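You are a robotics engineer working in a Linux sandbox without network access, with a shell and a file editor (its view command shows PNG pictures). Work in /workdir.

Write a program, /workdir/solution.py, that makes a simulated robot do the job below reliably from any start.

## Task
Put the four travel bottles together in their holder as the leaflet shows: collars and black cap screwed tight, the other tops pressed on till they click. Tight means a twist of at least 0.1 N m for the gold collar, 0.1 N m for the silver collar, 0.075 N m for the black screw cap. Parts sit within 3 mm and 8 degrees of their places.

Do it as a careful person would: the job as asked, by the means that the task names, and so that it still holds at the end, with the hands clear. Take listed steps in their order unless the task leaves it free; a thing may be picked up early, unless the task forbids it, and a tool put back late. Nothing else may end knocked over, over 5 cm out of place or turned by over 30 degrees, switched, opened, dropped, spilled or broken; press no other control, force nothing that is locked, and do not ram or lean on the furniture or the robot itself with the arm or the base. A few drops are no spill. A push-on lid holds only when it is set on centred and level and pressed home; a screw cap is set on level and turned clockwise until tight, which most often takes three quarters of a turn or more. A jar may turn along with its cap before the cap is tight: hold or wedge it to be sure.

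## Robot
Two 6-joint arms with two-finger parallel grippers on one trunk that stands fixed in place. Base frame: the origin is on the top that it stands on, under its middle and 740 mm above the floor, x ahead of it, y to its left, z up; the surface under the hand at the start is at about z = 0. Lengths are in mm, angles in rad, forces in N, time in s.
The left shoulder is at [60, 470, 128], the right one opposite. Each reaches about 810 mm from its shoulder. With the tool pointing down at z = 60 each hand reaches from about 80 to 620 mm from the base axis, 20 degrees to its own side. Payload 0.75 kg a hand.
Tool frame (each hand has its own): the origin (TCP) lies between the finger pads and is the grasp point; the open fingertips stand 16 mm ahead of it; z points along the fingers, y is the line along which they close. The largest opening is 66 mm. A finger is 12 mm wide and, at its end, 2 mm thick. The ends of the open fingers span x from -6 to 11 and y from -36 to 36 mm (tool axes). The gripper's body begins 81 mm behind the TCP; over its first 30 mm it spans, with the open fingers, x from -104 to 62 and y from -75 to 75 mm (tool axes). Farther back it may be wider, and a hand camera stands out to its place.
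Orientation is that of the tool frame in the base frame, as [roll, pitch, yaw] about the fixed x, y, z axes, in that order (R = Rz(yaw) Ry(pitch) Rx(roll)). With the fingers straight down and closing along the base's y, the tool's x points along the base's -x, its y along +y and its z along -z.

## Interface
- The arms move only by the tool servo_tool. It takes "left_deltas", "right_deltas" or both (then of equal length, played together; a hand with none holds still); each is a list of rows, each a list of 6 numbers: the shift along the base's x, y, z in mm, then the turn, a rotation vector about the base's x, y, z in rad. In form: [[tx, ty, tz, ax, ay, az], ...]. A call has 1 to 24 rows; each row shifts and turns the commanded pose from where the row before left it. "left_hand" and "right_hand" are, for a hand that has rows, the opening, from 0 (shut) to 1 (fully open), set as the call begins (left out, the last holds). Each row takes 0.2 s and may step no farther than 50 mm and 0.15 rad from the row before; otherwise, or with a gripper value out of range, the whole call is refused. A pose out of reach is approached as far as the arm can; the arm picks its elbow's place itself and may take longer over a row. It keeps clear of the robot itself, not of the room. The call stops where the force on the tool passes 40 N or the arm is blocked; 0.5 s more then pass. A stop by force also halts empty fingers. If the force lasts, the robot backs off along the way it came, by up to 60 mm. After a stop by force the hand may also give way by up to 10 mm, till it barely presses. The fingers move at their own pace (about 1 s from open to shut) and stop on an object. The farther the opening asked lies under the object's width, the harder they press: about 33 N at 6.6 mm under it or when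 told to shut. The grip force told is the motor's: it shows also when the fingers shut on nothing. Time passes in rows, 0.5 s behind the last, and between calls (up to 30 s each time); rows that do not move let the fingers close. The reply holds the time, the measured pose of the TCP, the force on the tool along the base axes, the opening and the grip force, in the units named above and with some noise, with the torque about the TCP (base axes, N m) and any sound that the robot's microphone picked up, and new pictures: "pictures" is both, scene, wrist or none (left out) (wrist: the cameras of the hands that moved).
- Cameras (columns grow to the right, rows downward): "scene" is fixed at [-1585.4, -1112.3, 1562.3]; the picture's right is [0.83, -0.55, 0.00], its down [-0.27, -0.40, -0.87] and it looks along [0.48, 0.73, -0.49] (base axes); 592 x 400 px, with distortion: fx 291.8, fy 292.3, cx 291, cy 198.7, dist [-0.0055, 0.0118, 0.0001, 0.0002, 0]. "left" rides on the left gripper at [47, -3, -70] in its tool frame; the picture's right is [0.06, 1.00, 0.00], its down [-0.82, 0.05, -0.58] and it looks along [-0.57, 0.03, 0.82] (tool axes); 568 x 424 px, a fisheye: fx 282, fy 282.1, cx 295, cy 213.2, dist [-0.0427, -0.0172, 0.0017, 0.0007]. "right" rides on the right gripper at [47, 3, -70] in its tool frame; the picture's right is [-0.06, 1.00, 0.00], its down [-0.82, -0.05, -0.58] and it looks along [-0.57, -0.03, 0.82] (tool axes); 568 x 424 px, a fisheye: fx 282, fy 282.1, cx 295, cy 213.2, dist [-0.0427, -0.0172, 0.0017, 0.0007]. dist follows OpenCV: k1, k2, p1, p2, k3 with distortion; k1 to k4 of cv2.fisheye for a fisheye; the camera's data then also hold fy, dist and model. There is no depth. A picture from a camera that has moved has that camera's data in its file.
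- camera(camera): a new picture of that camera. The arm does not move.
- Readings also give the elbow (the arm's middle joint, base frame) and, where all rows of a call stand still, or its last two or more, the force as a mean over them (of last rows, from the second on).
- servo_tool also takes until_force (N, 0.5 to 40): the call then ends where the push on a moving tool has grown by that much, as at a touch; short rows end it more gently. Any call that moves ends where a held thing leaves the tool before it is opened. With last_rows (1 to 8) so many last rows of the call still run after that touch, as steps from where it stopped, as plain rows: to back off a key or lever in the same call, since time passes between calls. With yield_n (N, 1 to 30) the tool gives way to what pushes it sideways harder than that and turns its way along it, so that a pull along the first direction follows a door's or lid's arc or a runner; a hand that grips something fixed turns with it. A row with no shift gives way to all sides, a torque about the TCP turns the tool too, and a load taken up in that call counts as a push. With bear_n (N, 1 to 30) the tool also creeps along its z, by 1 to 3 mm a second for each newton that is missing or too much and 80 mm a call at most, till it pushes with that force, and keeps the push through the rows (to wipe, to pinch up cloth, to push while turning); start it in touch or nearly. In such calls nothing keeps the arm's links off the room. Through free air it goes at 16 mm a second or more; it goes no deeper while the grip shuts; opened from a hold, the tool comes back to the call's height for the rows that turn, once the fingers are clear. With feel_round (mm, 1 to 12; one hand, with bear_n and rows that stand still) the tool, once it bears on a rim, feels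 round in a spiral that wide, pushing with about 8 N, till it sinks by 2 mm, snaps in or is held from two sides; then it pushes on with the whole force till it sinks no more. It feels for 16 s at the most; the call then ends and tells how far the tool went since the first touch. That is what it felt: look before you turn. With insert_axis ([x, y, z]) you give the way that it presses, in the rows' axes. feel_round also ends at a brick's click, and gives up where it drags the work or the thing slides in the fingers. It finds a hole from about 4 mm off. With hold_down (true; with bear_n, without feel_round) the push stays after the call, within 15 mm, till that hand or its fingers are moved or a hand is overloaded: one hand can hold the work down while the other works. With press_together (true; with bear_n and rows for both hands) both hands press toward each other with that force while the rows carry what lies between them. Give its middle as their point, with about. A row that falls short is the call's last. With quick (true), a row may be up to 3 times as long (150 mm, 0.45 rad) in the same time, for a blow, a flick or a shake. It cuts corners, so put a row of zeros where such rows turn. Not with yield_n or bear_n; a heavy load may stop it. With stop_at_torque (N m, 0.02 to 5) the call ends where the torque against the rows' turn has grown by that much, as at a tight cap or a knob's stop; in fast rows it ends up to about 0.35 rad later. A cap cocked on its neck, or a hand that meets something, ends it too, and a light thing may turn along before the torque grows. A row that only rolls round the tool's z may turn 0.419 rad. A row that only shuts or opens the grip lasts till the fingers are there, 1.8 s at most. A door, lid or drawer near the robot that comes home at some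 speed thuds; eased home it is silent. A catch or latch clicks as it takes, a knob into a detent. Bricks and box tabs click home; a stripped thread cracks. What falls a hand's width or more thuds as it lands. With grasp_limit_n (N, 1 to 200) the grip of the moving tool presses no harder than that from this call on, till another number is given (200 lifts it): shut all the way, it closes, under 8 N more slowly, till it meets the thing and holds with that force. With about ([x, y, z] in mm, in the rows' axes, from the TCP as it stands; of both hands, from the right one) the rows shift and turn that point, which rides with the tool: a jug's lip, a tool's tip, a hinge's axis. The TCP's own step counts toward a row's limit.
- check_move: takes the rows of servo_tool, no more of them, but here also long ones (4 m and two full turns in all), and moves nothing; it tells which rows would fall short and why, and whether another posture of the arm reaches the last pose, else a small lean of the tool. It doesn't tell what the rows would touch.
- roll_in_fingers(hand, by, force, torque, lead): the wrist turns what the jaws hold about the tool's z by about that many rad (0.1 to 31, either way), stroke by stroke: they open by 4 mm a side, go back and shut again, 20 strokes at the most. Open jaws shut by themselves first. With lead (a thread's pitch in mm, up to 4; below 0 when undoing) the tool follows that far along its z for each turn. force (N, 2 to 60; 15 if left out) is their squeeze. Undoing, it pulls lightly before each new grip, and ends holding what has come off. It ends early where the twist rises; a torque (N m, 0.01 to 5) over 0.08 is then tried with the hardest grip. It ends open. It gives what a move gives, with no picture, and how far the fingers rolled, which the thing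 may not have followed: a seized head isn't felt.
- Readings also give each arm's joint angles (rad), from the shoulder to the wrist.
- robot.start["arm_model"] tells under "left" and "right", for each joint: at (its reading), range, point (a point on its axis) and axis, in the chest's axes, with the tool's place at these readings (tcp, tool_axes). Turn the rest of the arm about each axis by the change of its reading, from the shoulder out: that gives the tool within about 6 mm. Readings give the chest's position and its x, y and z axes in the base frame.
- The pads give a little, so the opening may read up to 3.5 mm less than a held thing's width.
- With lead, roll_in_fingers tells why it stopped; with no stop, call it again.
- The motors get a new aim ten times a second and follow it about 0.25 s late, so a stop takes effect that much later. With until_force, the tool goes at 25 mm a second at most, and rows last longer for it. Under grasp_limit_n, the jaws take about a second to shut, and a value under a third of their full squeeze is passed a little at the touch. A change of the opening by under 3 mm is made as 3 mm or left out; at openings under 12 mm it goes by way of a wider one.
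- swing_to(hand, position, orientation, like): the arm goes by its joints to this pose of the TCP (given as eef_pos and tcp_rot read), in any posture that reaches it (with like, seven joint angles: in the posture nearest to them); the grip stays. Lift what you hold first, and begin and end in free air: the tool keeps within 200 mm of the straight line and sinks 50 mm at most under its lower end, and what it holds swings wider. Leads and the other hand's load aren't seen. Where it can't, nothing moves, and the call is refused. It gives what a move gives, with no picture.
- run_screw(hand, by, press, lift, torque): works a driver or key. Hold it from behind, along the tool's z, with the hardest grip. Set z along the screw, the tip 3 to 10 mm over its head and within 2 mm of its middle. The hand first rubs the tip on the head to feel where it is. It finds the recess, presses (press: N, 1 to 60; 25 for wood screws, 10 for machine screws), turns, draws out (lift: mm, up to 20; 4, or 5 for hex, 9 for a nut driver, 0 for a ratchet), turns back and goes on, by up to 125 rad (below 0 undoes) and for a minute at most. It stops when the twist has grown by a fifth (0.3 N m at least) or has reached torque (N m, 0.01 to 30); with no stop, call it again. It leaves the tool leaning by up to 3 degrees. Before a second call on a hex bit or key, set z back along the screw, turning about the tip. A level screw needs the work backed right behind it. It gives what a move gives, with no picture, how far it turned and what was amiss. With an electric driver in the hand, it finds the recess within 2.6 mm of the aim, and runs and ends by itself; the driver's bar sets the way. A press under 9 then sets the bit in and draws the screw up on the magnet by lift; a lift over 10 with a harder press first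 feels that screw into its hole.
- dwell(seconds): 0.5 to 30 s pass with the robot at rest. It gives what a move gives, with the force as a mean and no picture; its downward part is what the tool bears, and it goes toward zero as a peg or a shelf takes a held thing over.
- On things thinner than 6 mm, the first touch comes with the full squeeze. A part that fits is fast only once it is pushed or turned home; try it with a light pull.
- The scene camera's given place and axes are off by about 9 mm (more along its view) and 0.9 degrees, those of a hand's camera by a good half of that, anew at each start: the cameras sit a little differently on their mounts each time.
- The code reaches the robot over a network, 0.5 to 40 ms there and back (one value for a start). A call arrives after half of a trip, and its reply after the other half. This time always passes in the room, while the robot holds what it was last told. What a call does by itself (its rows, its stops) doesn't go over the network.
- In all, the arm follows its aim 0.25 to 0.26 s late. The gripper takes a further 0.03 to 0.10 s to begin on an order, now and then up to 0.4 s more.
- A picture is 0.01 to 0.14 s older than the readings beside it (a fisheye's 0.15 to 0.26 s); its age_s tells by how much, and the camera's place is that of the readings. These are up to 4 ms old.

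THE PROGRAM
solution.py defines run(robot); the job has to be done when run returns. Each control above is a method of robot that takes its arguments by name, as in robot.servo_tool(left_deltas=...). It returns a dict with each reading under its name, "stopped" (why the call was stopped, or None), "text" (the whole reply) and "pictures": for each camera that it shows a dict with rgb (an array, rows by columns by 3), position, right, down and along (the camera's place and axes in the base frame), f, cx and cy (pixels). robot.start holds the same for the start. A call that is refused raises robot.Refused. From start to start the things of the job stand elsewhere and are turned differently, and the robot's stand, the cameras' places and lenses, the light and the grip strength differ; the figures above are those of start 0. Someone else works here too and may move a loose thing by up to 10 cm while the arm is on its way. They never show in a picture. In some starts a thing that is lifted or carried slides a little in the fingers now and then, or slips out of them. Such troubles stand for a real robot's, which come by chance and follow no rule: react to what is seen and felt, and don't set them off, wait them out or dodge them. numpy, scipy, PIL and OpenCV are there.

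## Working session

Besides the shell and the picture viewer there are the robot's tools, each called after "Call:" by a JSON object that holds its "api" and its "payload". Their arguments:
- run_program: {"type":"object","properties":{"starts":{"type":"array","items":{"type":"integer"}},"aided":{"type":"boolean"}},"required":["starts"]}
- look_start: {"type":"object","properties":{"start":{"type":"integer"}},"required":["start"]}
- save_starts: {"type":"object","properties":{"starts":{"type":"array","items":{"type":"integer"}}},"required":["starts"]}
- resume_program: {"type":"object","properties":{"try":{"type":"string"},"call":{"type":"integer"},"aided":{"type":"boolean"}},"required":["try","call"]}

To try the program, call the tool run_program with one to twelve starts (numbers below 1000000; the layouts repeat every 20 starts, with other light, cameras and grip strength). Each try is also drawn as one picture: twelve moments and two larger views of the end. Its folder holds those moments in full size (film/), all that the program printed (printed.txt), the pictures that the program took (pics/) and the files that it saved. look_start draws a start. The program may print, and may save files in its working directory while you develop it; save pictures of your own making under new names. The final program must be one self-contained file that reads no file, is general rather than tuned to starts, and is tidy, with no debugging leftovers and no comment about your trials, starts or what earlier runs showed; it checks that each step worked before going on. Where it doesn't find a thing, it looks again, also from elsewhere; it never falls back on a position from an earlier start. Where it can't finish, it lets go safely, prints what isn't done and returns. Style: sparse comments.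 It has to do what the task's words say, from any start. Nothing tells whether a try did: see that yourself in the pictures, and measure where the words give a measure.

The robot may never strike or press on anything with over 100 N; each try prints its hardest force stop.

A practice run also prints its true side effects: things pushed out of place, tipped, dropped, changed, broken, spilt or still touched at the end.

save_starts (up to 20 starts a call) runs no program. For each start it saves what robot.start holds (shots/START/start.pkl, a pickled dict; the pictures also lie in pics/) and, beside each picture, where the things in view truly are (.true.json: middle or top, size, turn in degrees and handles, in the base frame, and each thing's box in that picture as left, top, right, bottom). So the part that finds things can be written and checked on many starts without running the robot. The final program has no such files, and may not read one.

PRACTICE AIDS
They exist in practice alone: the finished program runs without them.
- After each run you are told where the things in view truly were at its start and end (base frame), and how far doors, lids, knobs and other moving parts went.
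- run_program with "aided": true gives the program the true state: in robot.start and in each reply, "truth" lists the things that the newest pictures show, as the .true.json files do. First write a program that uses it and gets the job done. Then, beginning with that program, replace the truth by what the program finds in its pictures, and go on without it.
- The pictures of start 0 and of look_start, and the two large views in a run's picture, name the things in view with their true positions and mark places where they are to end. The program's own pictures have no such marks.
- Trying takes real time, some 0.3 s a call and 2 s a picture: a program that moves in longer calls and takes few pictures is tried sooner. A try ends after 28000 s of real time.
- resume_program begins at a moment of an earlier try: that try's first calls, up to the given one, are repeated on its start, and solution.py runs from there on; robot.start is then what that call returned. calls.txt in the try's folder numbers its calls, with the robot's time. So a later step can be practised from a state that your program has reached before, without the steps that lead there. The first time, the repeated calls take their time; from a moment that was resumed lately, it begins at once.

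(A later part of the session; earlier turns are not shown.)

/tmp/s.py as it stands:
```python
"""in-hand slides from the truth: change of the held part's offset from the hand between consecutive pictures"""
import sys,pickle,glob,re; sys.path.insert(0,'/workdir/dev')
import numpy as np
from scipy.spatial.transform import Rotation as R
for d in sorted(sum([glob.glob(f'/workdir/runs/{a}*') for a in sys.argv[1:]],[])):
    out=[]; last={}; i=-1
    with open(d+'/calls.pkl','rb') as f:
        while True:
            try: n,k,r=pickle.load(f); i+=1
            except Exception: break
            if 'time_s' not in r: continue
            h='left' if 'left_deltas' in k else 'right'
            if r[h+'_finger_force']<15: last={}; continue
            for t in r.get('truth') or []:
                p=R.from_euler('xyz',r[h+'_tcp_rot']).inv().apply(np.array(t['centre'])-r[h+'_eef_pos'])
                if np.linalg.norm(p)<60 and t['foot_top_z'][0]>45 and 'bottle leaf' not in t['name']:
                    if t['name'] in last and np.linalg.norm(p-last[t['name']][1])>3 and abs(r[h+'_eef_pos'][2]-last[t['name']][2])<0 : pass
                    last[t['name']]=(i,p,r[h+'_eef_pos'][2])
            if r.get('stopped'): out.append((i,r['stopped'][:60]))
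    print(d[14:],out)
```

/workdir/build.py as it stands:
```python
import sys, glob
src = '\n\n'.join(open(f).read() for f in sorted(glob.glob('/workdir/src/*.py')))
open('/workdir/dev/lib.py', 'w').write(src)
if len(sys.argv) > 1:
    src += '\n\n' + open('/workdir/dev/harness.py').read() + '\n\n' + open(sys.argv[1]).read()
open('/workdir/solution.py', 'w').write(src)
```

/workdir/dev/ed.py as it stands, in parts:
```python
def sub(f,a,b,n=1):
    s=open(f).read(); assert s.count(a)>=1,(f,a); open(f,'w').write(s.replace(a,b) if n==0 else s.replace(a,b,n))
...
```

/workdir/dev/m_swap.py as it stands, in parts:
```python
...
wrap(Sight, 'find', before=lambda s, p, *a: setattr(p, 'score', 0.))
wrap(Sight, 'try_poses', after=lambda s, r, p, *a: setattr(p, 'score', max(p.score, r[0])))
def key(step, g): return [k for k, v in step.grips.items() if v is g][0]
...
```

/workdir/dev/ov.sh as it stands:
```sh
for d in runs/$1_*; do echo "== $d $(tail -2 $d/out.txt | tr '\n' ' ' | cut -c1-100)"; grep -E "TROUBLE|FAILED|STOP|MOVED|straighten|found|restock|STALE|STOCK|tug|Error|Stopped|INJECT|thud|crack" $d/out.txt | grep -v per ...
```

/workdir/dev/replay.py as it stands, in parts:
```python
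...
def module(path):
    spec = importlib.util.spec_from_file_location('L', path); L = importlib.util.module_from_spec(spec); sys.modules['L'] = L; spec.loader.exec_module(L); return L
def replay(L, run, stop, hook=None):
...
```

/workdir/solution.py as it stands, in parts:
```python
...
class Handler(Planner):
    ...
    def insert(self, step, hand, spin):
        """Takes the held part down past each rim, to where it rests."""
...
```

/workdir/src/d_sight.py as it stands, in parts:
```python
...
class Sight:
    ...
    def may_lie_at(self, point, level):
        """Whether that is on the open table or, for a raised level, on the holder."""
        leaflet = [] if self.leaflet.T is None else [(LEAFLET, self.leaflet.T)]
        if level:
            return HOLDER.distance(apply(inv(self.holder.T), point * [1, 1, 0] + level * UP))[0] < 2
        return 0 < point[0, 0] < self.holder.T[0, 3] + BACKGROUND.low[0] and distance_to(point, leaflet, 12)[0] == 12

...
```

```bash
cd /workdir && cut -c1-120 runs/036_start{228,258}/out.txt; python - <<'E'
import sys; sys.path.insert(0,'/workdir/dev')
from ed import *
sub('/workdir/src/d_sight.py',"return 0 < point[0, 0] < self","return point[0, 0] < self")
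for f in ('m_job','m_swap','m_fault'):
    try: sub('/workdir/dev/%s.py'%f,"max(p.score, r[0])","max(getattr(p, 'score', 0), r[0])")
    except AssertionError: print('no',f)
E
python build.py dev/m_swap.py; rm -rf /tmp/src_036 /tmp/src_037; cp -r src /tmp/src_037; mkdir -p /tmp/w/start228 && cd /tmp/w/start228 && python - <<'E'
import sys; sys.path.insert(0,'/workdir/dev')
from replay import *
L=module('/workdir/solution.py'); o=sys.stdout
replay(L,'035_start222',140); sys.stdout=o
print(open('out.txt').read()[-1500:])
E
```

```text
Stopped ('Part' object has no attribute 'score'). Not in place: spray bottle, dropper bottle, roller bottle, dabber bott
cpu 11.010551793
Stopped ('Part' object has no attribute 'score'). Not in place: spray bottle, dropper bottle, roller bottle, dabber bott
cpu 12.281392594
89 92
[26 77s] spray bottle take left 0 [120 190 z-0 tilt0] (124 193 z0 yaw160 tilt0)
[38 110s]   left  [ 0.4 -0.5 -0. ] (240 109 z8 yaw179 tilt0) None
[38 110s] dropper bottle take left -15 [118 -9 z-0 tilt0] (123 -6 z0 yaw22 tilt0)
[51 134s]   left  [-0.4  0.4 -0. ] (240 45 z8 yaw0 tilt0) None
[51 134s] roller bottle take left 0 [374 291 z-0 tilt0] (375 295 z0 yaw6 tilt0)
[69 163s]   left  [-0.   0.2 -0. ] (240 -13 z8 yaw0 tilt0) None
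[69 163s] dabber bottle take left 0 [277 293 z-0 tilt0] (279 296 z0 yaw120 tilt0)
[84 190s]   left  [ 0.5 -0.9  0. ] (240 -71 z8 yaw90 tilt0) None
[84 190s] spray pump take right -30 [296 -206 z9 tilt0] (300 -203 z8 yaw-90 tilt0)
[111 238s]   left  [ 0.3 -0.2  0.4] (241 111 z20 yaw45 tilt0) (240 109 z8 yaw179 tilt0)
[111 238s] pipette take right 0 [296 -251 z13 tilt0] (300 -248 z12 yaw-90 tilt0)
[125 267s]   left  [0.4 0.2 0.9] (241 46 z18 yaw-45 tilt0) (240 45 z8 yaw0 tilt0)
[125 267s]   end? [ 0.1  -0.99]
[126 270s]   end: [ 0.1 -1. ]
[126 270s] roller ball take right -60 [169 -79 z7 tilt90] (173 -77 z0 yaw-85 tilt90)
[127 275s]     unseen ['roller bottle'] ['(240 -13 z8 yaw0 tilt0)']
[128 276s]     unseen ['roller bottle'] ['(240 -13 z8 yaw0 tilt0)']
[134 290s]     unseen ['roller bottle'] ['(240 -13 z8 yaw0 tilt0)']
[136 293s]   press False F[0 1 4] M[-0.06  0.09  0.01] op 12.0 30N
[139 297s]   left  [0.  0.2 1.9] (240 -13 z75 yaw154 tilt0) (240 -13 z8 yaw0 tilt0)
[139 297s] roller ball click [236 -16 z76 tilt0] (240 -13 z75 yaw154 tilt0)
```

Call:
{"api": "run_program", "payload": {"starts": [228,240,243,246,247,248,250,252,254,256,258,259], "aided": true}}

```text
start 228: the program ran to its end; ended at 924 s after 550 calls; force stops 0; side effects: none; picture: runs/037_start228/film.png
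truly, at the start (base frame, mm): spray bottle middle [199.0, 188.0, 37.0], turned -68.0 degrees; dropper bottle middle [181.0, 358.0, 34.0], turned -105.0 degrees; roller bottle middle [237.0, 64.0, 37.0], turned -87.0 degrees; dabber bottle middle [376.0, 214.0, 27.0], turned 151.0 degrees; spray pump middle [350.0, -253.0, 51.0], turned -90.0 degrees; pipette middle [350.0, -298.0, 49.0], turned -90.0 degrees; gold collar middle [355.0, 44.0, 7.0], turned 55.0 degrees; spray head middle [220.0, -126.0, 7.0], turned -124.0 degrees; blue cap middle [259.0, -253.0, 17.0], turned 12.0 degrees; silver collar middle [421.0, 311.0, 7.0], turned 65.0 degrees; red bulb middle [317.0, 166.0, 9.0], turned 34.0 degrees; roller ball middle [222.0, -102.0, 7.0], turned 180.0 degrees; black screw cap middle [183.0, -405.0, 11.0], turned 60.0 degrees; glass stopper middle [350.0, -388.0, 64.0], turned -90.0 degrees; bottle leaflet middle [523.0, -36.0, 133.0], turned -91.0 degrees
truly, at the end (base frame, mm): spray bottle middle [290.0, 60.0, 45.0], turned -90.0 degrees; dropper bottle middle [290.0, -5.0, 42.0], turned -91.0 degrees; roller bottle middle [290.0, -63.0, 45.0], turned -92.0 degrees; dabber bottle middle [290.0, -120.0, 35.0], turned 179.0 degrees; gold collar middle [290.0, 60.0, 80.0], turned -178.0 degrees; blue cap middle [290.0, 60.0, 98.0], turned 178.0 degrees; silver collar middle [290.0, -5.0, 74.0], turned 179.0 degrees; red bulb middle [290.0, -5.0, 98.0], turned 17.0 degrees; black screw cap middle [290.0, -63.0, 87.0], turned 162.0 degrees; glass stopper middle [290.0, -120.0, 56.0], turned -32.0 degrees

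start 240: the program ran to its end; ended at 987 s after 555 calls; force stops 0; side effects: none; picture: runs/037_start240/film.png
truly, at the start (base frame, mm): spray bottle middle [425.0, -16.0, 37.0], turned 166.0 degrees; dropper bottle middle [235.0, 13.0, 34.0], turned 124.0 degrees; roller bottle middle [357.0, -87.0, 37.0], turned -92.0 degrees; dabber bottle middle [369.0, 64.0, 27.0], turned -19.0 degrees; spray pump middle [350.0, -303.0, 51.0], turned -90.0 degrees; pipette middle [350.0, -348.0, 49.0], turned -90.0 degrees; gold collar middle [553.0, -352.0, 7.0], turned 139.0 degrees; spray head middle [127.0, -56.0, 7.0], turned -122.0 degrees; blue cap middle [403.0, -427.0, 17.0], turned 68.0 degrees; silver collar middle [383.0, 147.0, 7.0], turned -143.0 degrees; red bulb middle [427.0, -186.0, 9.0], turned -10.0 degrees; roller ball middle [455.0, -284.0, 7.0], turned -92.0 degrees; black screw cap middle [347.0, -191.0, 11.0], turned -135.0 degrees; glass stopper middle [350.0, -438.0, 64.0], turned -90.0 degrees; bottle leaflet middle [599.0, -80.0, 133.0], turned -90.0 degrees
truly, at the end (base frame, mm): spray bottle middle [290.0, 10.0, 45.0], turned -180.0 degrees; dropper bottle middle [290.0, -55.0, 42.0], turned 89.0 degrees; roller bottle middle [290.0, -113.0, 45.0], turned -91.0 degrees; dabber bottle middle [290.0, -170.0, 35.0], turned 0.0 degrees; spray pump middle [290.0, 10.0, 63.0], turned -45.0 degrees; pipette middle [290.0, -55.0, 55.0], turned -71.0 degrees; gold collar middle [290.0, 10.0, 80.0], turned -172.0 degrees; blue cap middle [290.0, 10.0, 98.0], turned 131.0 degrees; silver collar middle [290.0, -55.0, 74.0], turned 1.0 degrees; red bulb middle [290.0, -55.0, 98.0], turned 4.0 degrees; black screw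 cap middle [290.0, -113.0, 87.0], turned 49.0 degrees; glass stopper middle [290.0, -170.0, 56.0], turned -46.0 degrees

start 243: the program ran to its end; ended at 962 s after 573 calls; force stops 0; side effects: none; picture: runs/037_start243/film.png
truly, at the start (base frame, mm): spray bottle middle [343.0, 204.0, 37.0], turned 26.0 degrees; dropper bottle middle [235.0, -44.0, 34.0], turned -22.0 degrees; roller bottle middle [508.0, 406.0, 37.0], turned 130.0 degrees; dabber bottle middle [97.0, 148.0, 27.0], turned 44.0 degrees; spray pump middle [350.0, -153.0, 51.0], turned -90.0 degrees; pipette middle [350.0, -198.0, 49.0], turned -90.0 degrees; gold collar middle [448.0, -223.0, 7.0], turned 179.0 degrees; spray head middle [439.0, -22.0, 7.0], turned 18.0 degrees; blue cap middle [240.0, -188.0, 17.0], turned 11.0 degrees; silver collar middle [378.0, 37.0, 7.0], turned 57.0 degrees; red bulb middle [442.0, 397.0, 9.0], turned -149.0 degrees; roller ball middle [414.0, -235.0, 7.0], turned 40.0 degrees; black screw cap middle [382.0, 104.0, 11.0], turned 154.0 degrees; glass stopper middle [350.0, -288.0, 64.0], turned -90.0 degrees; bottle leaflet middle [587.0, 50.0, 133.0], turned -95.0 degrees; perfume box middle [670.0, -340.0, 63.0], turned -89.0 degrees
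truly, at the end (base frame, mm): spray bottle middle [290.0, 160.0, 45.0], turned 0.0 degrees; dropper bottle middle [290.0, 95.0, 42.0], turned 0.0 degrees; roller bottle middle [290.0, 36.0, 45.0], turned 90.0 degrees; dabber bottle middle [289.0, -21.0, 35.0], turned 90.0 degrees; blue cap middle [290.0, 160.0, 98.0], turned -146.0 degrees; silver collar middle [290.0, 95.0, 74.0], turned -156.0 degrees; black screw cap middle [290.0, 36.0, 87.0], turned -151.0 degrees; glass stopper middle [289.0, -21.0, 56.0], turned -61.0 degrees

start 246: the program ran to its end; ended at 922 s after 529 calls; force stops 0; side effects: none; picture: runs/037_start246/film.png
truly, at the start (base frame, mm): spray bottle middle [265.0, 157.0, 37.0], turned -113.0 degrees; dropper bottle middle [86.0, 183.0, 34.0], turned 123.0 degrees; roller bottle middle [304.0, -22.0, 37.0], turned 84.0 degrees; dabber bottle middle [301.0, 44.0, 27.0], turned -1.0 degrees; spray pump middle [300.0, -303.0, 51.0], turned -90.0 degrees; pipette middle [300.0, -348.0, 49.0], turned -90.0 degrees; gold collar middle [344.0, -226.0, 7.0], turned -143.0 degrees; spray head middle [292.0, -94.0, 7.0], turned -52.0 degrees; blue cap middle [167.0, -215.0, 17.0], turned 140.0 degrees; silver collar middle [311.0, 229.0, 7.0], turned 138.0 degrees; red bulb middle [355.0, -67.0, 9.0], turned -129.0 degrees; roller ball middle [174.0, -274.0, 7.0], turned 47.0 degrees; black screw cap middle [157.0, -10.0, 11.0], turned -95.0 degrees; glass stopper middle [300.0, -438.0, 64.0], turned -90.0 degrees; bottle leaflet middle [518.0, 14.0, 133.0], turned -86.0 degrees
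truly, at the end (base frame, mm): spray bottle middle [241.0, 9.0, 45.0], turned -90.0 degrees; dropper bottle middle [240.0, -55.0, 42.0], turned 179.0 degrees; roller bottle middle [240.0, -113.0, 45.0], turned 89.0 degrees; dabber bottle middle [240.0, -171.0, 35.0], turned 0.0 degrees; spray pump middle [241.0, 10.0, 63.0], turned -86.0 degrees; gold collar middle [241.0, 9.0, 80.0], turned 61.0 degrees; blue cap middle [241.0, 9.0, 98.0], turned -52.0 degrees; silver collar middle [240.0, -55.0, 74.0], turned -95.0 degrees; red bulb middle [240.0, -55.0, 98.0], turned 65.0 degrees; black screw cap middle [240.0, -113.0, 87.0], turned 149.0 degrees; glass stopper middle [240.0, -171.0, 56.0], turned -45.0 degrees; perfume box middle [620.0, -490.0, 63.0], turned -89.0 degrees; perfume box middle [620.0, -568.0, 63.0], turned -92.0 degrees

start 247: the program ran to its end; ended at 1004 s after 573 calls; force stops 0; side effects: none; picture: runs/037_start247/film.png
truly, at the start (base frame, mm): spray bottle middle [295.0, 356.0, 37.0], turned 131.0 degrees; dropper bottle middle [353.0, 4.0, 34.0], turned -24.0 degrees; roller bottle middle [179.0, 307.0, 37.0], turned -55.0 degrees; dabber bottle middle [239.0, -101.0, 27.0], turned 12.0 degrees; spray pump middle [350.0, -253.0, 51.0], turned -90.0 degrees; pipette middle [350.0, -298.0, 49.0], turned -90.0 degrees; gold collar middle [225.0, -354.0, 7.0], turned 102.0 degrees; spray head middle [392.0, -303.0, 7.0], turned -63.0 degrees; blue cap middle [387.0, -195.0, 17.0], turned 100.0 degrees; silver collar middle [178.0, -95.0, 7.0], turned 170.0 degrees; red bulb middle [239.0, 102.0, 9.0], turned 158.0 degrees; roller ball middle [406.0, -94.0, 7.0], turned -123.0 degrees; black screw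 cap middle [239.0, -43.0, 11.0], turned 84.0 degrees; glass stopper middle [350.0, -388.0, 64.0], turned -90.0 degrees; bottle leaflet middle [575.0, 5.0, 133.0], turned -83.0 degrees; perfume box middle [670.0, -440.0, 63.0], turned -89.0 degrees
truly, at the end (base frame, mm): spray bottle middle [290.0, 60.0, 45.0], turned 89.0 degrees; dropper bottle middle [290.0, -5.0, 42.0], turned 0.0 degrees; roller bottle middle [290.0, -63.0, 45.0], turned -92.0 degrees; dabber bottle middle [290.0, -120.0, 35.0], turned 0.0 degrees; gold collar middle [290.0, 60.0, 80.0], turned 158.0 degrees; blue cap middle [290.0, 60.0, 98.0], turned 38.0 degrees; silver collar middle [290.0, -5.0, 74.0], turned 0.0 degrees; red bulb middle [291.0, -4.0, 98.0], turned -90.0 degrees; black screw cap middle [290.0, -63.0, 87.0], turned 13.0 degrees; glass stopper middle [290.0, -120.0, 56.0], turned -46.0 degrees

start 248: the program ran to its end; ended at 899 s after 519 calls; force stops 0; side effects: none; picture: runs/037_start248/film.png
truly, at the start (base frame, mm): spray bottle middle [199.0, 188.0, 37.0], turned -68.0 degrees; dropper bottle middle [181.0, 358.0, 34.0], turned -105.0 degrees; roller bottle middle [237.0, 64.0, 37.0], turned -87.0 degrees; dabber bottle middle [376.0, 214.0, 27.0], turned 151.0 degrees; spray pump middle [350.0, -253.0, 51.0], turned -90.0 degrees; pipette middle [350.0, -298.0, 49.0], turned -90.0 degrees; gold collar middle [355.0, 44.0, 7.0], turned 55.0 degrees; spray head middle [220.0, -126.0, 7.0], turned -124.0 degrees; blue cap middle [259.0, -253.0, 17.0], turned 12.0 degrees; silver collar middle [421.0, 311.0, 7.0], turned 65.0 degrees; red bulb middle [317.0, 166.0, 9.0], turned 34.0 degrees; roller ball middle [222.0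, -102.0, 7.0], turned 180.0 degrees; black screw cap middle [183.0, -405.0, 11.0], turned 60.0 degrees; glass stopper middle [350.0, -388.0, 64.0], turned -90.0 degrees; bottle leaflet middle [523.0, -36.0, 133.0], turned -91.0 degrees
truly, at the end (base frame, mm): spray bottle middle [290.0, 60.0, 45.0], turned -90.0 degrees; dropper bottle middle [290.0, -5.0, 42.0], turned -91.0 degrees; roller bottle middle [290.0, -63.0, 45.0], turned -91.0 degrees; dabber bottle middle [290.0, -120.0, 35.0], turned 180.0 degrees; gold collar middle [290.0, 60.0, 80.0], turned 174.0 degrees; blue cap middle [290.0, 60.0, 98.0], turned -177.0 degrees; silver collar middle [290.0, -5.0, 74.0], turned -151.0 degrees; red bulb middle [290.0, -5.0, 98.0], turned 6.0 degrees; black screw cap middle [290.0, -63.0, 87.0], turned 153.0 degrees; glass stopper middle [290.0, -120.0, 56.0], turned -30.0 degrees

start 250: the program ran to its end; ended at 968 s after 576 calls; force stops 0; side effects: none; picture: runs/037_start250/film.png
truly, at the start (base frame, mm): spray bottle middle [248.0, 466.0, 37.0], turned 15.0 degrees; dropper bottle middle [328.0, 304.0, 34.0], turned -85.0 degrees; roller bottle middle [333.0, 59.0, 37.0], turned 55.0 degrees; dabber bottle middle [78.0, 49.0, 27.0], turned 57.0 degrees; pipette middle [300.0, -197.0, 49.0], turned -90.0 degrees; gold collar middle [123.0, 158.0, 7.0], turned 119.0 degrees; spray head middle [397.0, -124.0, 7.0], turned -132.0 degrees; blue cap middle [384.0, -260.0, 17.0], turned -86.0 degrees; silver collar middle [401.0, 343.0, 7.0], turned -147.0 degrees; red bulb middle [272.0, 274.0, 9.0], turned -144.0 degrees; roller ball middle [315.0, -88.0, 7.0], turned 162.0 degrees; glass stopper middle [300.0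, -287.0, 64.0], turned -90.0 degrees; perfume box middle [620.0, -418.0, 63.0], turned -92.0 degrees; perfume box middle [620.0, -496.0, 55.0], turned -88.0 degrees; perfume box middle [620.0, -340.0, 63.0], turned -89.0 degrees
truly, at the end (base frame, mm): spray bottle middle [240.0, 160.0, 45.0], turned 0.0 degrees; dropper bottle middle [240.0, 95.0, 42.0], turned -91.0 degrees; roller bottle middle [240.0, 37.0, 45.0], turned -1.0 degrees; dabber bottle middle [240.0, -20.0, 35.0], turned -90.0 degrees; blue cap middle [240.0, 160.0, 98.0], turned -165.0 degrees; silver collar middle [240.0, 95.0, 74.0], turned -22.0 degrees; glass stopper middle [240.0, -20.0, 56.0], turned -60.0 degrees; perfume box middle [620.0, -496.0, 55.0], turned -88.0 degrees; perfume box middle [620.0, -418.0, 63.0], turned -92.0 degrees; perfume box middle [620.0, -340.0, 63.0], turned -89.0 degrees

start 252: the program ran to its end; ended at 878 s after 524 calls; force stops 0; side effects: none; picture: runs/037_start252/film.png
truly, at the start (base frame, mm): spray bottle middle [211.0, 337.0, 37.0], turned 132.0 degrees; dropper bottle middle [372.0, 242.0, 34.0], turned 95.0 degrees; roller bottle middle [324.0, 101.0, 37.0], turned -160.0 degrees; dabber bottle middle [342.0, -55.0, 27.0], turned 150.0 degrees; spray pump middle [300.0, -303.0, 51.0], turned -90.0 degrees; pipette middle [300.0, -348.0, 49.0], turned -90.0 degrees; gold collar middle [374.0, -253.0, 7.0], turned 103.0 degrees; spray head middle [389.0, -4.0, 7.0], turned 115.0 degrees; blue cap middle [226.0, -489.0, 17.0], turned -172.0 degrees; silver collar middle [337.0, 36.0, 7.0], turned 142.0 degrees; red bulb middle [156.0, -59.0, 9.0], turned 63.0 degrees; roller ball middle [287.0, -112.0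, 7.0], turned 44.0 degrees; black screw cap middle [248.0, -270.0, 11.0], turned -142.0 degrees; glass stopper middle [300.0, -438.0, 64.0], turned -90.0 degrees; bottle leaflet middle [549.0, -80.0, 133.0], turned -90.0 degrees
truly, at the end (base frame, mm): spray bottle middle [240.0, 10.0, 45.0], turned 89.0 degrees; dropper bottle middle [240.0, -55.0, 42.0], turned 89.0 degrees; roller bottle middle [240.0, -114.0, 45.0], turned 180.0 degrees; dabber bottle middle [239.0, -171.0, 35.0], turned 180.0 degrees; pipette middle [240.0, -55.0, 55.0], turned -35.0 degrees; gold collar middle [240.0, 10.0, 80.0], turned -44.0 degrees; spray head middle [240.0, 9.0, 106.0], turned 132.0 degrees; blue cap middle [240.0, 10.0, 98.0], turned 7.0 degrees; silver collar middle [240.0, -55.0, 74.0], turned -13.0 degrees; red bulb middle [240.0, -55.0, 98.0], turned 11.0 degrees; roller ball middle [240.0, -114.0, 86.0], turned 43.0 degrees; black screw cap middle [240.0, -114.0, 87.0], turned 151.0 degrees; glass stopper middle [239.0, -171.0, 56.0], turned -47.0 degrees; perfume box middle [620.0, -490.0, 63.0], turned -89.0 degrees; perfume box middle [620.0, -568.0, 63.0], turned -92.0 degrees

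start 254: the program ran to its end; ended at 949 s after 560 calls; force stops 0; side effects: none; picture: runs/037_start254/film.png
truly, at the start (base frame, mm): spray bottle middle [267.0, 322.0, 37.0], turned -32.0 degrees; dropper bottle middle [208.0, 148.0, 34.0], turned 59.0 degrees; roller bottle middle [396.0, -71.0, 37.0], turned 175.0 degrees; dabber bottle middle [352.0, 63.0, 27.0], turned -130.0 degrees; spray pump middle [350.0, -253.0, 51.0], turned -90.0 degrees; pipette middle [350.0, -298.0, 49.0], turned -90.0 degrees; gold collar middle [255.0, -439.0, 7.0], turned 122.0 degrees; spray head middle [354.0, -69.0, 7.0], turned 146.0 degrees; blue cap middle [297.0, -291.0, 17.0], turned -118.0 degrees; silver collar middle [312.0, 201.0, 7.0], turned -179.0 degrees; red bulb middle [358.0, 305.0, 9.0], turned -157.0 degrees; roller ball middle [163.0, -169.0, 7.0], turned -148.0 degrees; black screw cap middle [201.0, -94.0, 11.0], turned 76.0 degrees; glass stopper middle [350.0, -388.0, 64.0], turned -90.0 degrees; bottle leaflet middle [599.0, -30.0, 133.0], turned -90.0 degrees
truly, at the end (base frame, mm): spray bottle middle [290.0, 60.0, 45.0], turned -90.0 degrees; dropper bottle middle [290.0, -5.0, 42.0], turned 90.0 degrees; roller bottle middle [290.0, -63.0, 45.0], turned 179.0 degrees; dabber bottle middle [290.0, -121.0, 35.0], turned -90.0 degrees; blue cap middle [290.0, 60.0, 98.0], turned -91.0 degrees; silver collar middle [290.0, -5.0, 74.0], turned -19.0 degrees; black screw cap middle [290.0, -63.0, 87.0], turned -11.0 degrees; glass stopper middle [290.0, -121.0, 56.0], turned -13.0 degrees

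start 256: the program ran to its end; ended at 1936 s after 798 calls; force stops 0; side effects: none; picture: runs/037_start256/film.png
truly, at the start (base frame, mm): spray bottle middle [268.0, 239.0, 37.0], turned -104.0 degrees; dropper bottle middle [208.0, -10.0, 34.0], turned -152.0 degrees; roller bottle middle [254.0, 63.0, 37.0], turned -173.0 degrees; dabber bottle middle [406.0, 99.0, 27.0], turned -62.0 degrees; spray pump middle [350.0, -353.0, 51.0], turned -90.0 degrees; pipette middle [350.0, -398.0, 49.0], turned -90.0 degrees; gold collar middle [147.0, -103.0, 7.0], turned 171.0 degrees; spray head middle [215.0, -497.0, 7.0], turned 103.0 degrees; blue cap middle [200.0, -271.0, 17.0], turned 180.0 degrees; silver collar middle [233.0, 156.0, 7.0], turned 17.0 degrees; red bulb middle [401.0, -55.0, 9.0], turned -106.0 degrees; roller ball middle [262.0, -370.0, 7.0], turned 94.0 degrees; black screw cap middle [380.0, -2.0, 11.0], turned -62.0 degrees; glass stopper middle [350.0, -488.0, 64.0], turned -90.0 degrees; bottle leaflet middle [605.0, -50.0, 133.0], turned -91.0 degrees
truly, at the end (base frame, mm): spray bottle middle [290.0, -40.0, 45.0], turned -90.0 degrees; dropper bottle middle [290.0, -105.0, 42.0], turned -180.0 degrees; roller bottle middle [290.0, -163.0, 45.0], turned 180.0 degrees; dabber bottle middle [290.0, -220.0, 35.0], turned -90.0 degrees; spray pump middle [290.0, -40.0, 63.0], turned 0.0 degrees; pipette middle [290.0, -105.0, 55.0], turned -60.0 degrees; gold collar middle [290.0, -40.0, 80.0], turned -31.0 degrees; spray head middle [280.0, -67.0, 36.0], turned 26.0 degrees; blue cap middle [200.0, -271.0, 17.0], turned 180.0 degrees; silver collar middle [290.0, -105.0, 74.0], turned 62.0 degrees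; red bulb middle [401.0, -55.0, 9.0], turned -106.0 degrees; black screw cap middle [290.0, -163.0, 87.0], turned 164.0 degrees; glass stopper middle [290.0, -220.0, 56.0], turned -44.0 degrees

start 258: the program ran to its end; ended at 1086 s after 608 calls; force stops 0; side effects: none; picture: runs/037_start258/film.png
truly, at the start (base frame, mm): spray bottle middle [216.0, 223.0, 37.0], turned 34.0 degrees; dropper bottle middle [354.0, 323.0, 34.0], turned -166.0 degrees; roller bottle middle [282.0, -130.0, 37.0], turned 114.0 degrees; dabber bottle middle [57.0, 147.0, 27.0], turned 131.0 degrees; spray pump middle [250.0, -253.0, 51.0], turned -90.0 degrees; pipette middle [250.0, -298.0, 49.0], turned -90.0 degrees; gold collar middle [272.0, -496.0, 7.0], turned 171.0 degrees; spray head middle [89.0, -59.0, 7.0], turned 21.0 degrees; blue cap middle [11.0, -305.0, 17.0], turned 129.0 degrees; silver collar middle [277.0, -43.0, 7.0], turned -140.0 degrees; red bulb middle [241.0, 80.0, 9.0], turned -7.0 degrees; roller ball middle [339.0, -114.0, 7.0], turned -140.0 degrees; black screw cap middle [106.0, -288.0, 11.0], turned 50.0 degrees; glass stopper middle [250.0, -388.0, 64.0], turned -90.0 degrees; perfume box middle [570.0, 784.0, 63.0], turned -88.0 degrees; bottle leaflet middle [496.0, -9.0, 133.0], turned -87.0 degrees
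truly, at the end (base frame, mm): spray bottle middle [190.0, 60.0, 45.0], turned 1.0 degrees; dropper bottle middle [190.0, -5.0, 42.0], turned 180.0 degrees; roller bottle middle [190.0, -63.0, 45.0], turned 89.0 degrees; dabber bottle middle [189.0, -120.0, 35.0], turned 180.0 degrees; spray pump middle [190.0, 60.0, 63.0], turned -62.0 degrees; gold collar middle [190.0, 60.0, 80.0], turned 75.0 degrees; spray head middle [190.0, 60.0, 105.0], turned 95.0 degrees; blue cap middle [190.0, 60.0, 98.0], turned -24.0 degrees; silver collar middle [190.0, -5.0, 74.0], turned 37.0 degrees; red bulb middle [191.0, -5.0, 98.0], turned 4.0 degrees; black screw cap middle [190.0, -63.0, 87.0], turned 163.0 degrees; glass stopper middle [189.0, -120.0, 56.0], turned -45.0 degrees; perfume box middle [570.0, -440.0, 63.0], turned -89.0 degrees; perfume box middle [570.0, -518.0, 63.0], turned -92.0 degrees; perfume box middle [570.0, -596.0, 55.0], turned -88.0 degrees

start 259: the program ran to its end; ended at 956 s after 543 calls; force stops 0; side effects: none; picture: runs/037_start259/film.png
truly, at the start (base frame, mm): spray bottle middle [360.0, 330.0, 37.0], turned -144.0 degrees; dropper bottle middle [274.0, 301.0, 34.0], turned -149.0 degrees; roller bottle middle [504.0, 321.0, 37.0], turned -52.0 degrees; spray pump middle [300.0, -203.0, 51.0], turned -90.0 degrees; pipette middle [300.0, -248.0, 49.0], turned -90.0 degrees; gold collar middle [469.0, -317.0, 7.0], turned 173.0 degrees; spray head middle [166.0, -291.0, 7.0], turned 137.0 degrees; blue cap middle [179.0, -55.0, 17.0], turned 102.0 degrees; silver collar middle [401.0, -62.0, 7.0], turned -34.0 degrees; roller ball middle [303.0, 48.0, 7.0], turned -29.0 degrees; black screw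 cap middle [193.0, -162.0, 11.0], turned 147.0 degrees; glass stopper middle [300.0, -338.0, 64.0], turned -90.0 degrees; bottle leaflet middle [556.0, -71.0, 133.0], turned -90.0 degrees; perfume box middle [620.0, -390.0, 63.0], turned -89.0 degrees
truly, at the end (base frame, mm): spray bottle middle [240.0, 110.0, 45.0], turned -180.0 degrees; dropper bottle middle [240.0, 45.0, 42.0], turned -180.0 degrees; roller bottle middle [240.0, -13.0, 45.0], turned -91.0 degrees; dabber bottle middle [240.0, -71.0, 35.0], turned 0.0 degrees; blue cap middle [240.0, 110.0, 98.0], turned 7.0 degrees; silver collar middle [240.0, 45.0, 74.0], turned 176.0 degrees; black screw cap middle [240.0, -13.0, 87.0], turned -29.0 degrees; glass stopper middle [240.0, -71.0, 56.0], turned -60.0 degrees; perfume box middle [620.0, -468.0, 63.0], turned -92.0 degrees; perfume box middle [620.0, -546.0, 55.0], turned -88.0 degrees; perfume box middle [620.0, -390.0, 63.0], turned -89.0 degrees
```

```bash
cd /workdir; bash dev/ov.sh 037 8; grep -A70 "spray head take" runs/037_start256/out.txt | grep -v "unseen \['spray pump'\]" | cut -c1-170 | head -60; ls -la runs/037_start256
```

```text
== runs/037_start228 [549 920s] ALL DONE cpu 49.506549392 
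 STOP 511 servo_tool stopped in row 2 (left hand): the held thing left the tool; the commanded pose is now the measured one
== runs/037_start240 [554 982s] ALL DONE cpu 64.576025493 
[28] found gold collar 0.84 [555 -344 z-0 tilt0] (553 -352 z0 yaw139 tilt0)
[28] INJECT swap
[86] TROUBLE Trouble('missed') F[-1 0 -6] op 29.8 0N
[87] TROUBLE Lost('no way to grip it') F[3 1 1] op 37.8 0N
[112] restock [] [352 -297 z8 tilt1] 0.83 (350 -303 z8 yaw-90 tilt0)
== runs/037_start243 [572 959s] ALL DONE cpu 52.065184021 
== runs/037_start246 [528 918s] ALL DONE cpu 54.513270672000004 
[124] TROUBLE Lost('not where it was') F[ 1 -2 4] op 31.9 0N
[126] found roller ball 0.82 [42 106 z7 tilt90] (40 110 z-1 yaw-120 tilt90)
[126] TROUBLE Trouble('no clear way') F[ 1 -9 0] op 65.8 0N
== runs/037_start247 [572 1000s] ALL DONE cpu 62.267825717 
[500] TROUBLE Lost('not where it was') F[ 0 0 -6] op 66.0 0N
[502] found red bulb 0.85 [197 7 z9 tilt90] (194 3 z-3 yaw3 tilt88)
== runs/037_start248 [518 895s] ALL DONE cpu 48.453095154 
== runs/037_start250 [575 965s] ALL DONE cpu 50.121674986 
== runs/037_start252 [523 873s] ALL DONE cpu 49.960347306 
== runs/037_start254 [559 945s] ALL DONE cpu 50.000118443 
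== runs/037_start256 Stopped (not where it was). Not in place: spray head, red bulb, blue cap cpu 385.844123107 
[478] TROUBLE Lost('not where it was') F[ 5 11 2] op 66.0 0N
[480] found spray head 0.78 [292 -51 z102 tilt45] (288 -45 z98 yaw-79 tilt43)
[505] TROUBLE Lost('not where it was') F[ 7 12 2] op 66.0 0N
[534] NOT found spray head 0.48 False (280 -67 z26 yaw26 tilt61)
[545] TROUBLE Lost('not where it was') F[ 8 10 2] op 66.0 0N
[575] found spray head 0.72 [171 412 z7 tilt90] (280 -67 z26 yaw26 tilt61)
[575] TROUBLE Lost('no way to grip it') F[1 2 5] op 66.0 0N
[606] NOT found spray head 0.42 False (280 -67 z26 yaw26 tilt61)
== runs/037_start258 [607 1081s] ALL DONE cpu 67.358709066 
 MOVED 355 black screw cap [106.0, -288.0, 11.0] [203.0, -293.0, 11.0] 50.0 29.0 90
[355] TROUBLE Lost('not where it was') F[-1 2 3] op 65.6 0N
[358] found black screw cap 0.79 [201 -291 z11 tilt90] (203 -293 z-4 yaw29 tilt90)
== runs/037_start259 [542 953s] ALL DONE cpu 56.268087506 
[452 730s] spray head take right -30 [207 -503 z-0 tilt0] (215 -497 z0 yaw103 tilt0)
[474 767s]   press False F[ 3  4 15] M[-0.04 -0.39  0.09] op 13.3 29N
[477 771s]     unseen ['spray pump', 'spray head'] ['(290 -40 z20 yaw0 tilt0)', '(288 -45 z98 yaw-79 tilt43)']
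[478 775s]     unseen ['spray pump', 'spray head'] ['(290 -40 z20 yaw1 tilt0)', '(288 -45 z98 yaw-79 tilt43)']
[478 775s] TROUBLE Lost('not where it was') F[ 5 11  2] M[-0.15 -0.02  0.14] op 66.0 0N
[480 780s]   found spray head 0.78 [292 -51 z102 tilt45] (288 -45 z98 yaw-79 tilt43)
[480 780s] spray head take right -15 [292 -51 z102 tilt45] (288 -45 z98 yaw-79 tilt43)
[492 802s]     in hand off [-3.9 -0.2  3.1] 3deg [293 -47 z118 tilt4] (289 -43 z122 yaw-79 tilt0)
[493 804s]     unseen ['spray bottle', 'gold collar', 'spray pump'] ['(293 -38 z8 yaw-90 tilt8)', '(297 -36 z73 yaw-31 tilt8)', '(295 -37 z22 yaw0 tilt8)']
[493 804s]     in hand off [-3.8 -0.2  3.1] 5deg [290 -52 z110 tilt2] (287 -48 z115 yaw-80 tilt3)
[501 813s]   press False F[ 0  1 12] M[-0.07 -0.06 -0.05] op 12.9 29N
[504 818s]     unseen ['spray pump', 'spray head'] ['(290 -40 z20 yaw0 tilt0)', '(280 -67 z26 yaw26 tilt61)']
[505 822s]     unseen ['spray pump', 'spray head'] ['(290 -40 z20 yaw0 tilt0)', '(280 -67 z26 yaw26 tilt61)']
[505 822s] TROUBLE Lost('not where it was') F[ 7 12  2] M[-0.14  0.1   0.11] op 66.0 0N
[534 925s]   NOT found spray head 0.48 False (280 -67 z26 yaw26 tilt61)
[534 925s] spray head take right 0 [293 -47 z105 tilt0] (280 -67 z26 yaw26 tilt61)
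[535 951s]     unseen ['spray pump', 'spray head'] ['(290 -40 z20 yaw0 tilt0)', '(280 -67 z26 yaw26 tilt61)']
[536 953s]     unseen ['spray pump', 'spray head'] ['(290 -40 z20 yaw0 tilt0)', '(280 -67 z26 yaw26 tilt61)']
[545 966s]     unseen ['spray pump', 'spray head'] ['(290 -40 z20 yaw0 tilt0)', '(280 -67 z26 yaw26 tilt61)']
[545 966s] TROUBLE Lost('not where it was') F[ 8 10  2] M[-0.15  0.01  0.14] op 66.0 0N
[575 1098s]   found spray head 0.72 [171 412 z7 tilt90] (280 -67 z26 yaw26 tilt61)
[575 1098s] TROUBLE Lost('no way to grip it') F[1 2 5] M[-0.16  0.04 -0.07] op 66.0 0N
[606 1237s]   NOT found spray head 0.42 False (280 -67 z26 yaw26 tilt61)
[606 1237s] spray head take right 0 [293 -47 z105 tilt0] (280 -67 z26 yaw26 tilt61)
[607 1266s]     unseen ['spray pump', 'spray head'] ['(290 -40 z20 yaw0 tilt0)', '(280 -67 z26 yaw26 tilt61)']
[608 1268s]     unseen ['spray pump', 'spray head'] ['(290 -40 z20 yaw0 tilt0)', '(280 -67 z26 yaw26 tilt61)']
[620 1288s]     unseen ['spray pump', 'spray head'] ['(290 -40 z20 yaw0 tilt0)', '(280 -67 z26 yaw26 tilt61)']
[620 1288s] TROUBLE Lost('not where it was') F[ -6 -14  -5] M[0.12 0.05 0.1 ] op 66.0 0N
[647 1384s]   NOT found spray head 0.50 False (280 -67 z26 yaw26 tilt61)
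[647 1384s] spray head take right 0 [293 -47 z105 tilt0] (280 -67 z26 yaw26 tilt61)
[648 1410s]     unseen ['spray pump', 'spray head'] ['(290 -40 z20 yaw0 tilt0)', '(280 -67 z26 yaw26 tilt61)']
[649 1411s]     unseen ['spray pump', 'spray head'] ['(290 -40 z20 yaw0 tilt0)', '(280 -67 z26 yaw26 tilt61)']
[660 1429s]     unseen ['spray pump', 'spray head'] ['(290 -40 z20 yaw0 tilt0)', '(280 -67 z26 yaw26 tilt61)']
[660 1429s] TROUBLE Lost('not where it was') F[ 6 12  2] M[-0.1   0.13  0.13] op 66.0 0N
[690 1535s]   NOT found spray head 0.40 False (280 -67 z26 yaw26 tilt61)
[690 1535s] spray head take right 0 [293 -47 z105 tilt0] (280 -67 z26 yaw26 tilt61)
[692 1563s]     unseen ['spray pump', 'spray head'] ['(290 -40 z20 yaw0 tilt0)', '(280 -67 z26 yaw26 tilt61)']
[693 1564s]     unseen ['spray pump', 'spray head'] ['(290 -40 z20 yaw0 tilt0)', '(280 -67 z26 yaw26 tilt61)']
[705 1585s]     unseen ['spray pump', 'spray head'] ['(290 -40 z20 yaw0 tilt0)', '(280 -67 z26 yaw26 tilt61)']
[705 1585s] TROUBLE Lost('not where it was') F[ -4 -14  -5] M[0.17 0.01 0.12] op 66.0 0N
[735 1696s]   NOT found spray head 0.35 False (280 -67 z26 yaw26 tilt61)
[735 1696s] spray head take right 0 [293 -47 z105 tilt0] (280 -67 z26 yaw26 tilt61)
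[737 1725s]     unseen ['spray pump', 'spray head'] ['(290 -40 z20 yaw0 tilt0)', '(280 -67 z26 yaw26 tilt61)']
[738 1726s]     unseen ['spray pump', 'spray head'] ['(290 -40 z20 yaw0 tilt0)', '(280 -67 z26 yaw26 tilt61)']
[750 1748s]     unseen ['spray pump', 'spray head'] ['(290 -40 z20 yaw0 tilt0)', '(280 -67 z26 yaw26 tilt61)']
[750 1748s] TROUBLE Lost('not where it was') F[ -8 -17  -5] M[ 0.11 -0.11  0.06] op 66.0 0N
[783 1887s]   NOT found spray head 0.43 False (280 -67 z26 yaw26 tilt61)
[783 1887s] spray head take right 0 [293 -47 z105 tilt0] (280 -67 z26 yaw26 tilt61)
[784 1912s]     unseen ['spray pump', 'spray head'] ['(290 -40 z20 yaw0 tilt0)', '(280 -67 z26 yaw26 tilt61)']
[785 1914s]     unseen ['spray pump', 'spray head'] ['(290 -40 z20 yaw0 tilt0)', '(280 -67 z26 yaw26 tilt61)']
[796 1931s]     unseen ['spray pump', 'spray head'] ['(290 -40 z20 yaw0 tilt0)', '(280 -67 z26 yaw26 tilt61)']
[796 1931s] TROUBLE Lost('not where it was') F[4 9 2] M[-0.12  0.11  0.03] op 66.0 0N
[797 1932s] FAILED spray head
Traceback (most recent call last):
  File "solution.py", line 2326, in co
    try: return _co(d, st)
                ~~~^^^^^^^
  File "solution.py", line 2280, in g
    r = f(s, *a, **k)
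  File "solution.py", line 2172, in carry_out
total 229152
drwxr-xr-x   4 agent agent      4096 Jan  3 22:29 .
drwxr-xr-x 188 agent agent      4096 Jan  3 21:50 ..
-rw-r--r--   1 agent agent 232324207 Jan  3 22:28 calls.pkl
-rw-r--r--   1 agent agent     18457 Jan  1  1970 calls.txt
-rw-r--r--   1 agent agent     79338 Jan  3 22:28 ctl.txt
drwxr-xr-x   2 agent agent      4096 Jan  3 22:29 film
-rw-r--r--   1 agent agent   1487083 Jan  1  1970 film.png
-rw-r--r--   1 agent agent    547817 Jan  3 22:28 looks.pkl
-rw-r--r--   1 agent agent     12488 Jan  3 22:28 out.txt
drwxr-xr-x   2 agent agent     24576 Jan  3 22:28 pics
-rw-r--r--   1 agent agent         0 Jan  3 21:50 printed.txt
-rw-r--r--   1 agent agent    111689 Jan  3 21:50 solution.py
```

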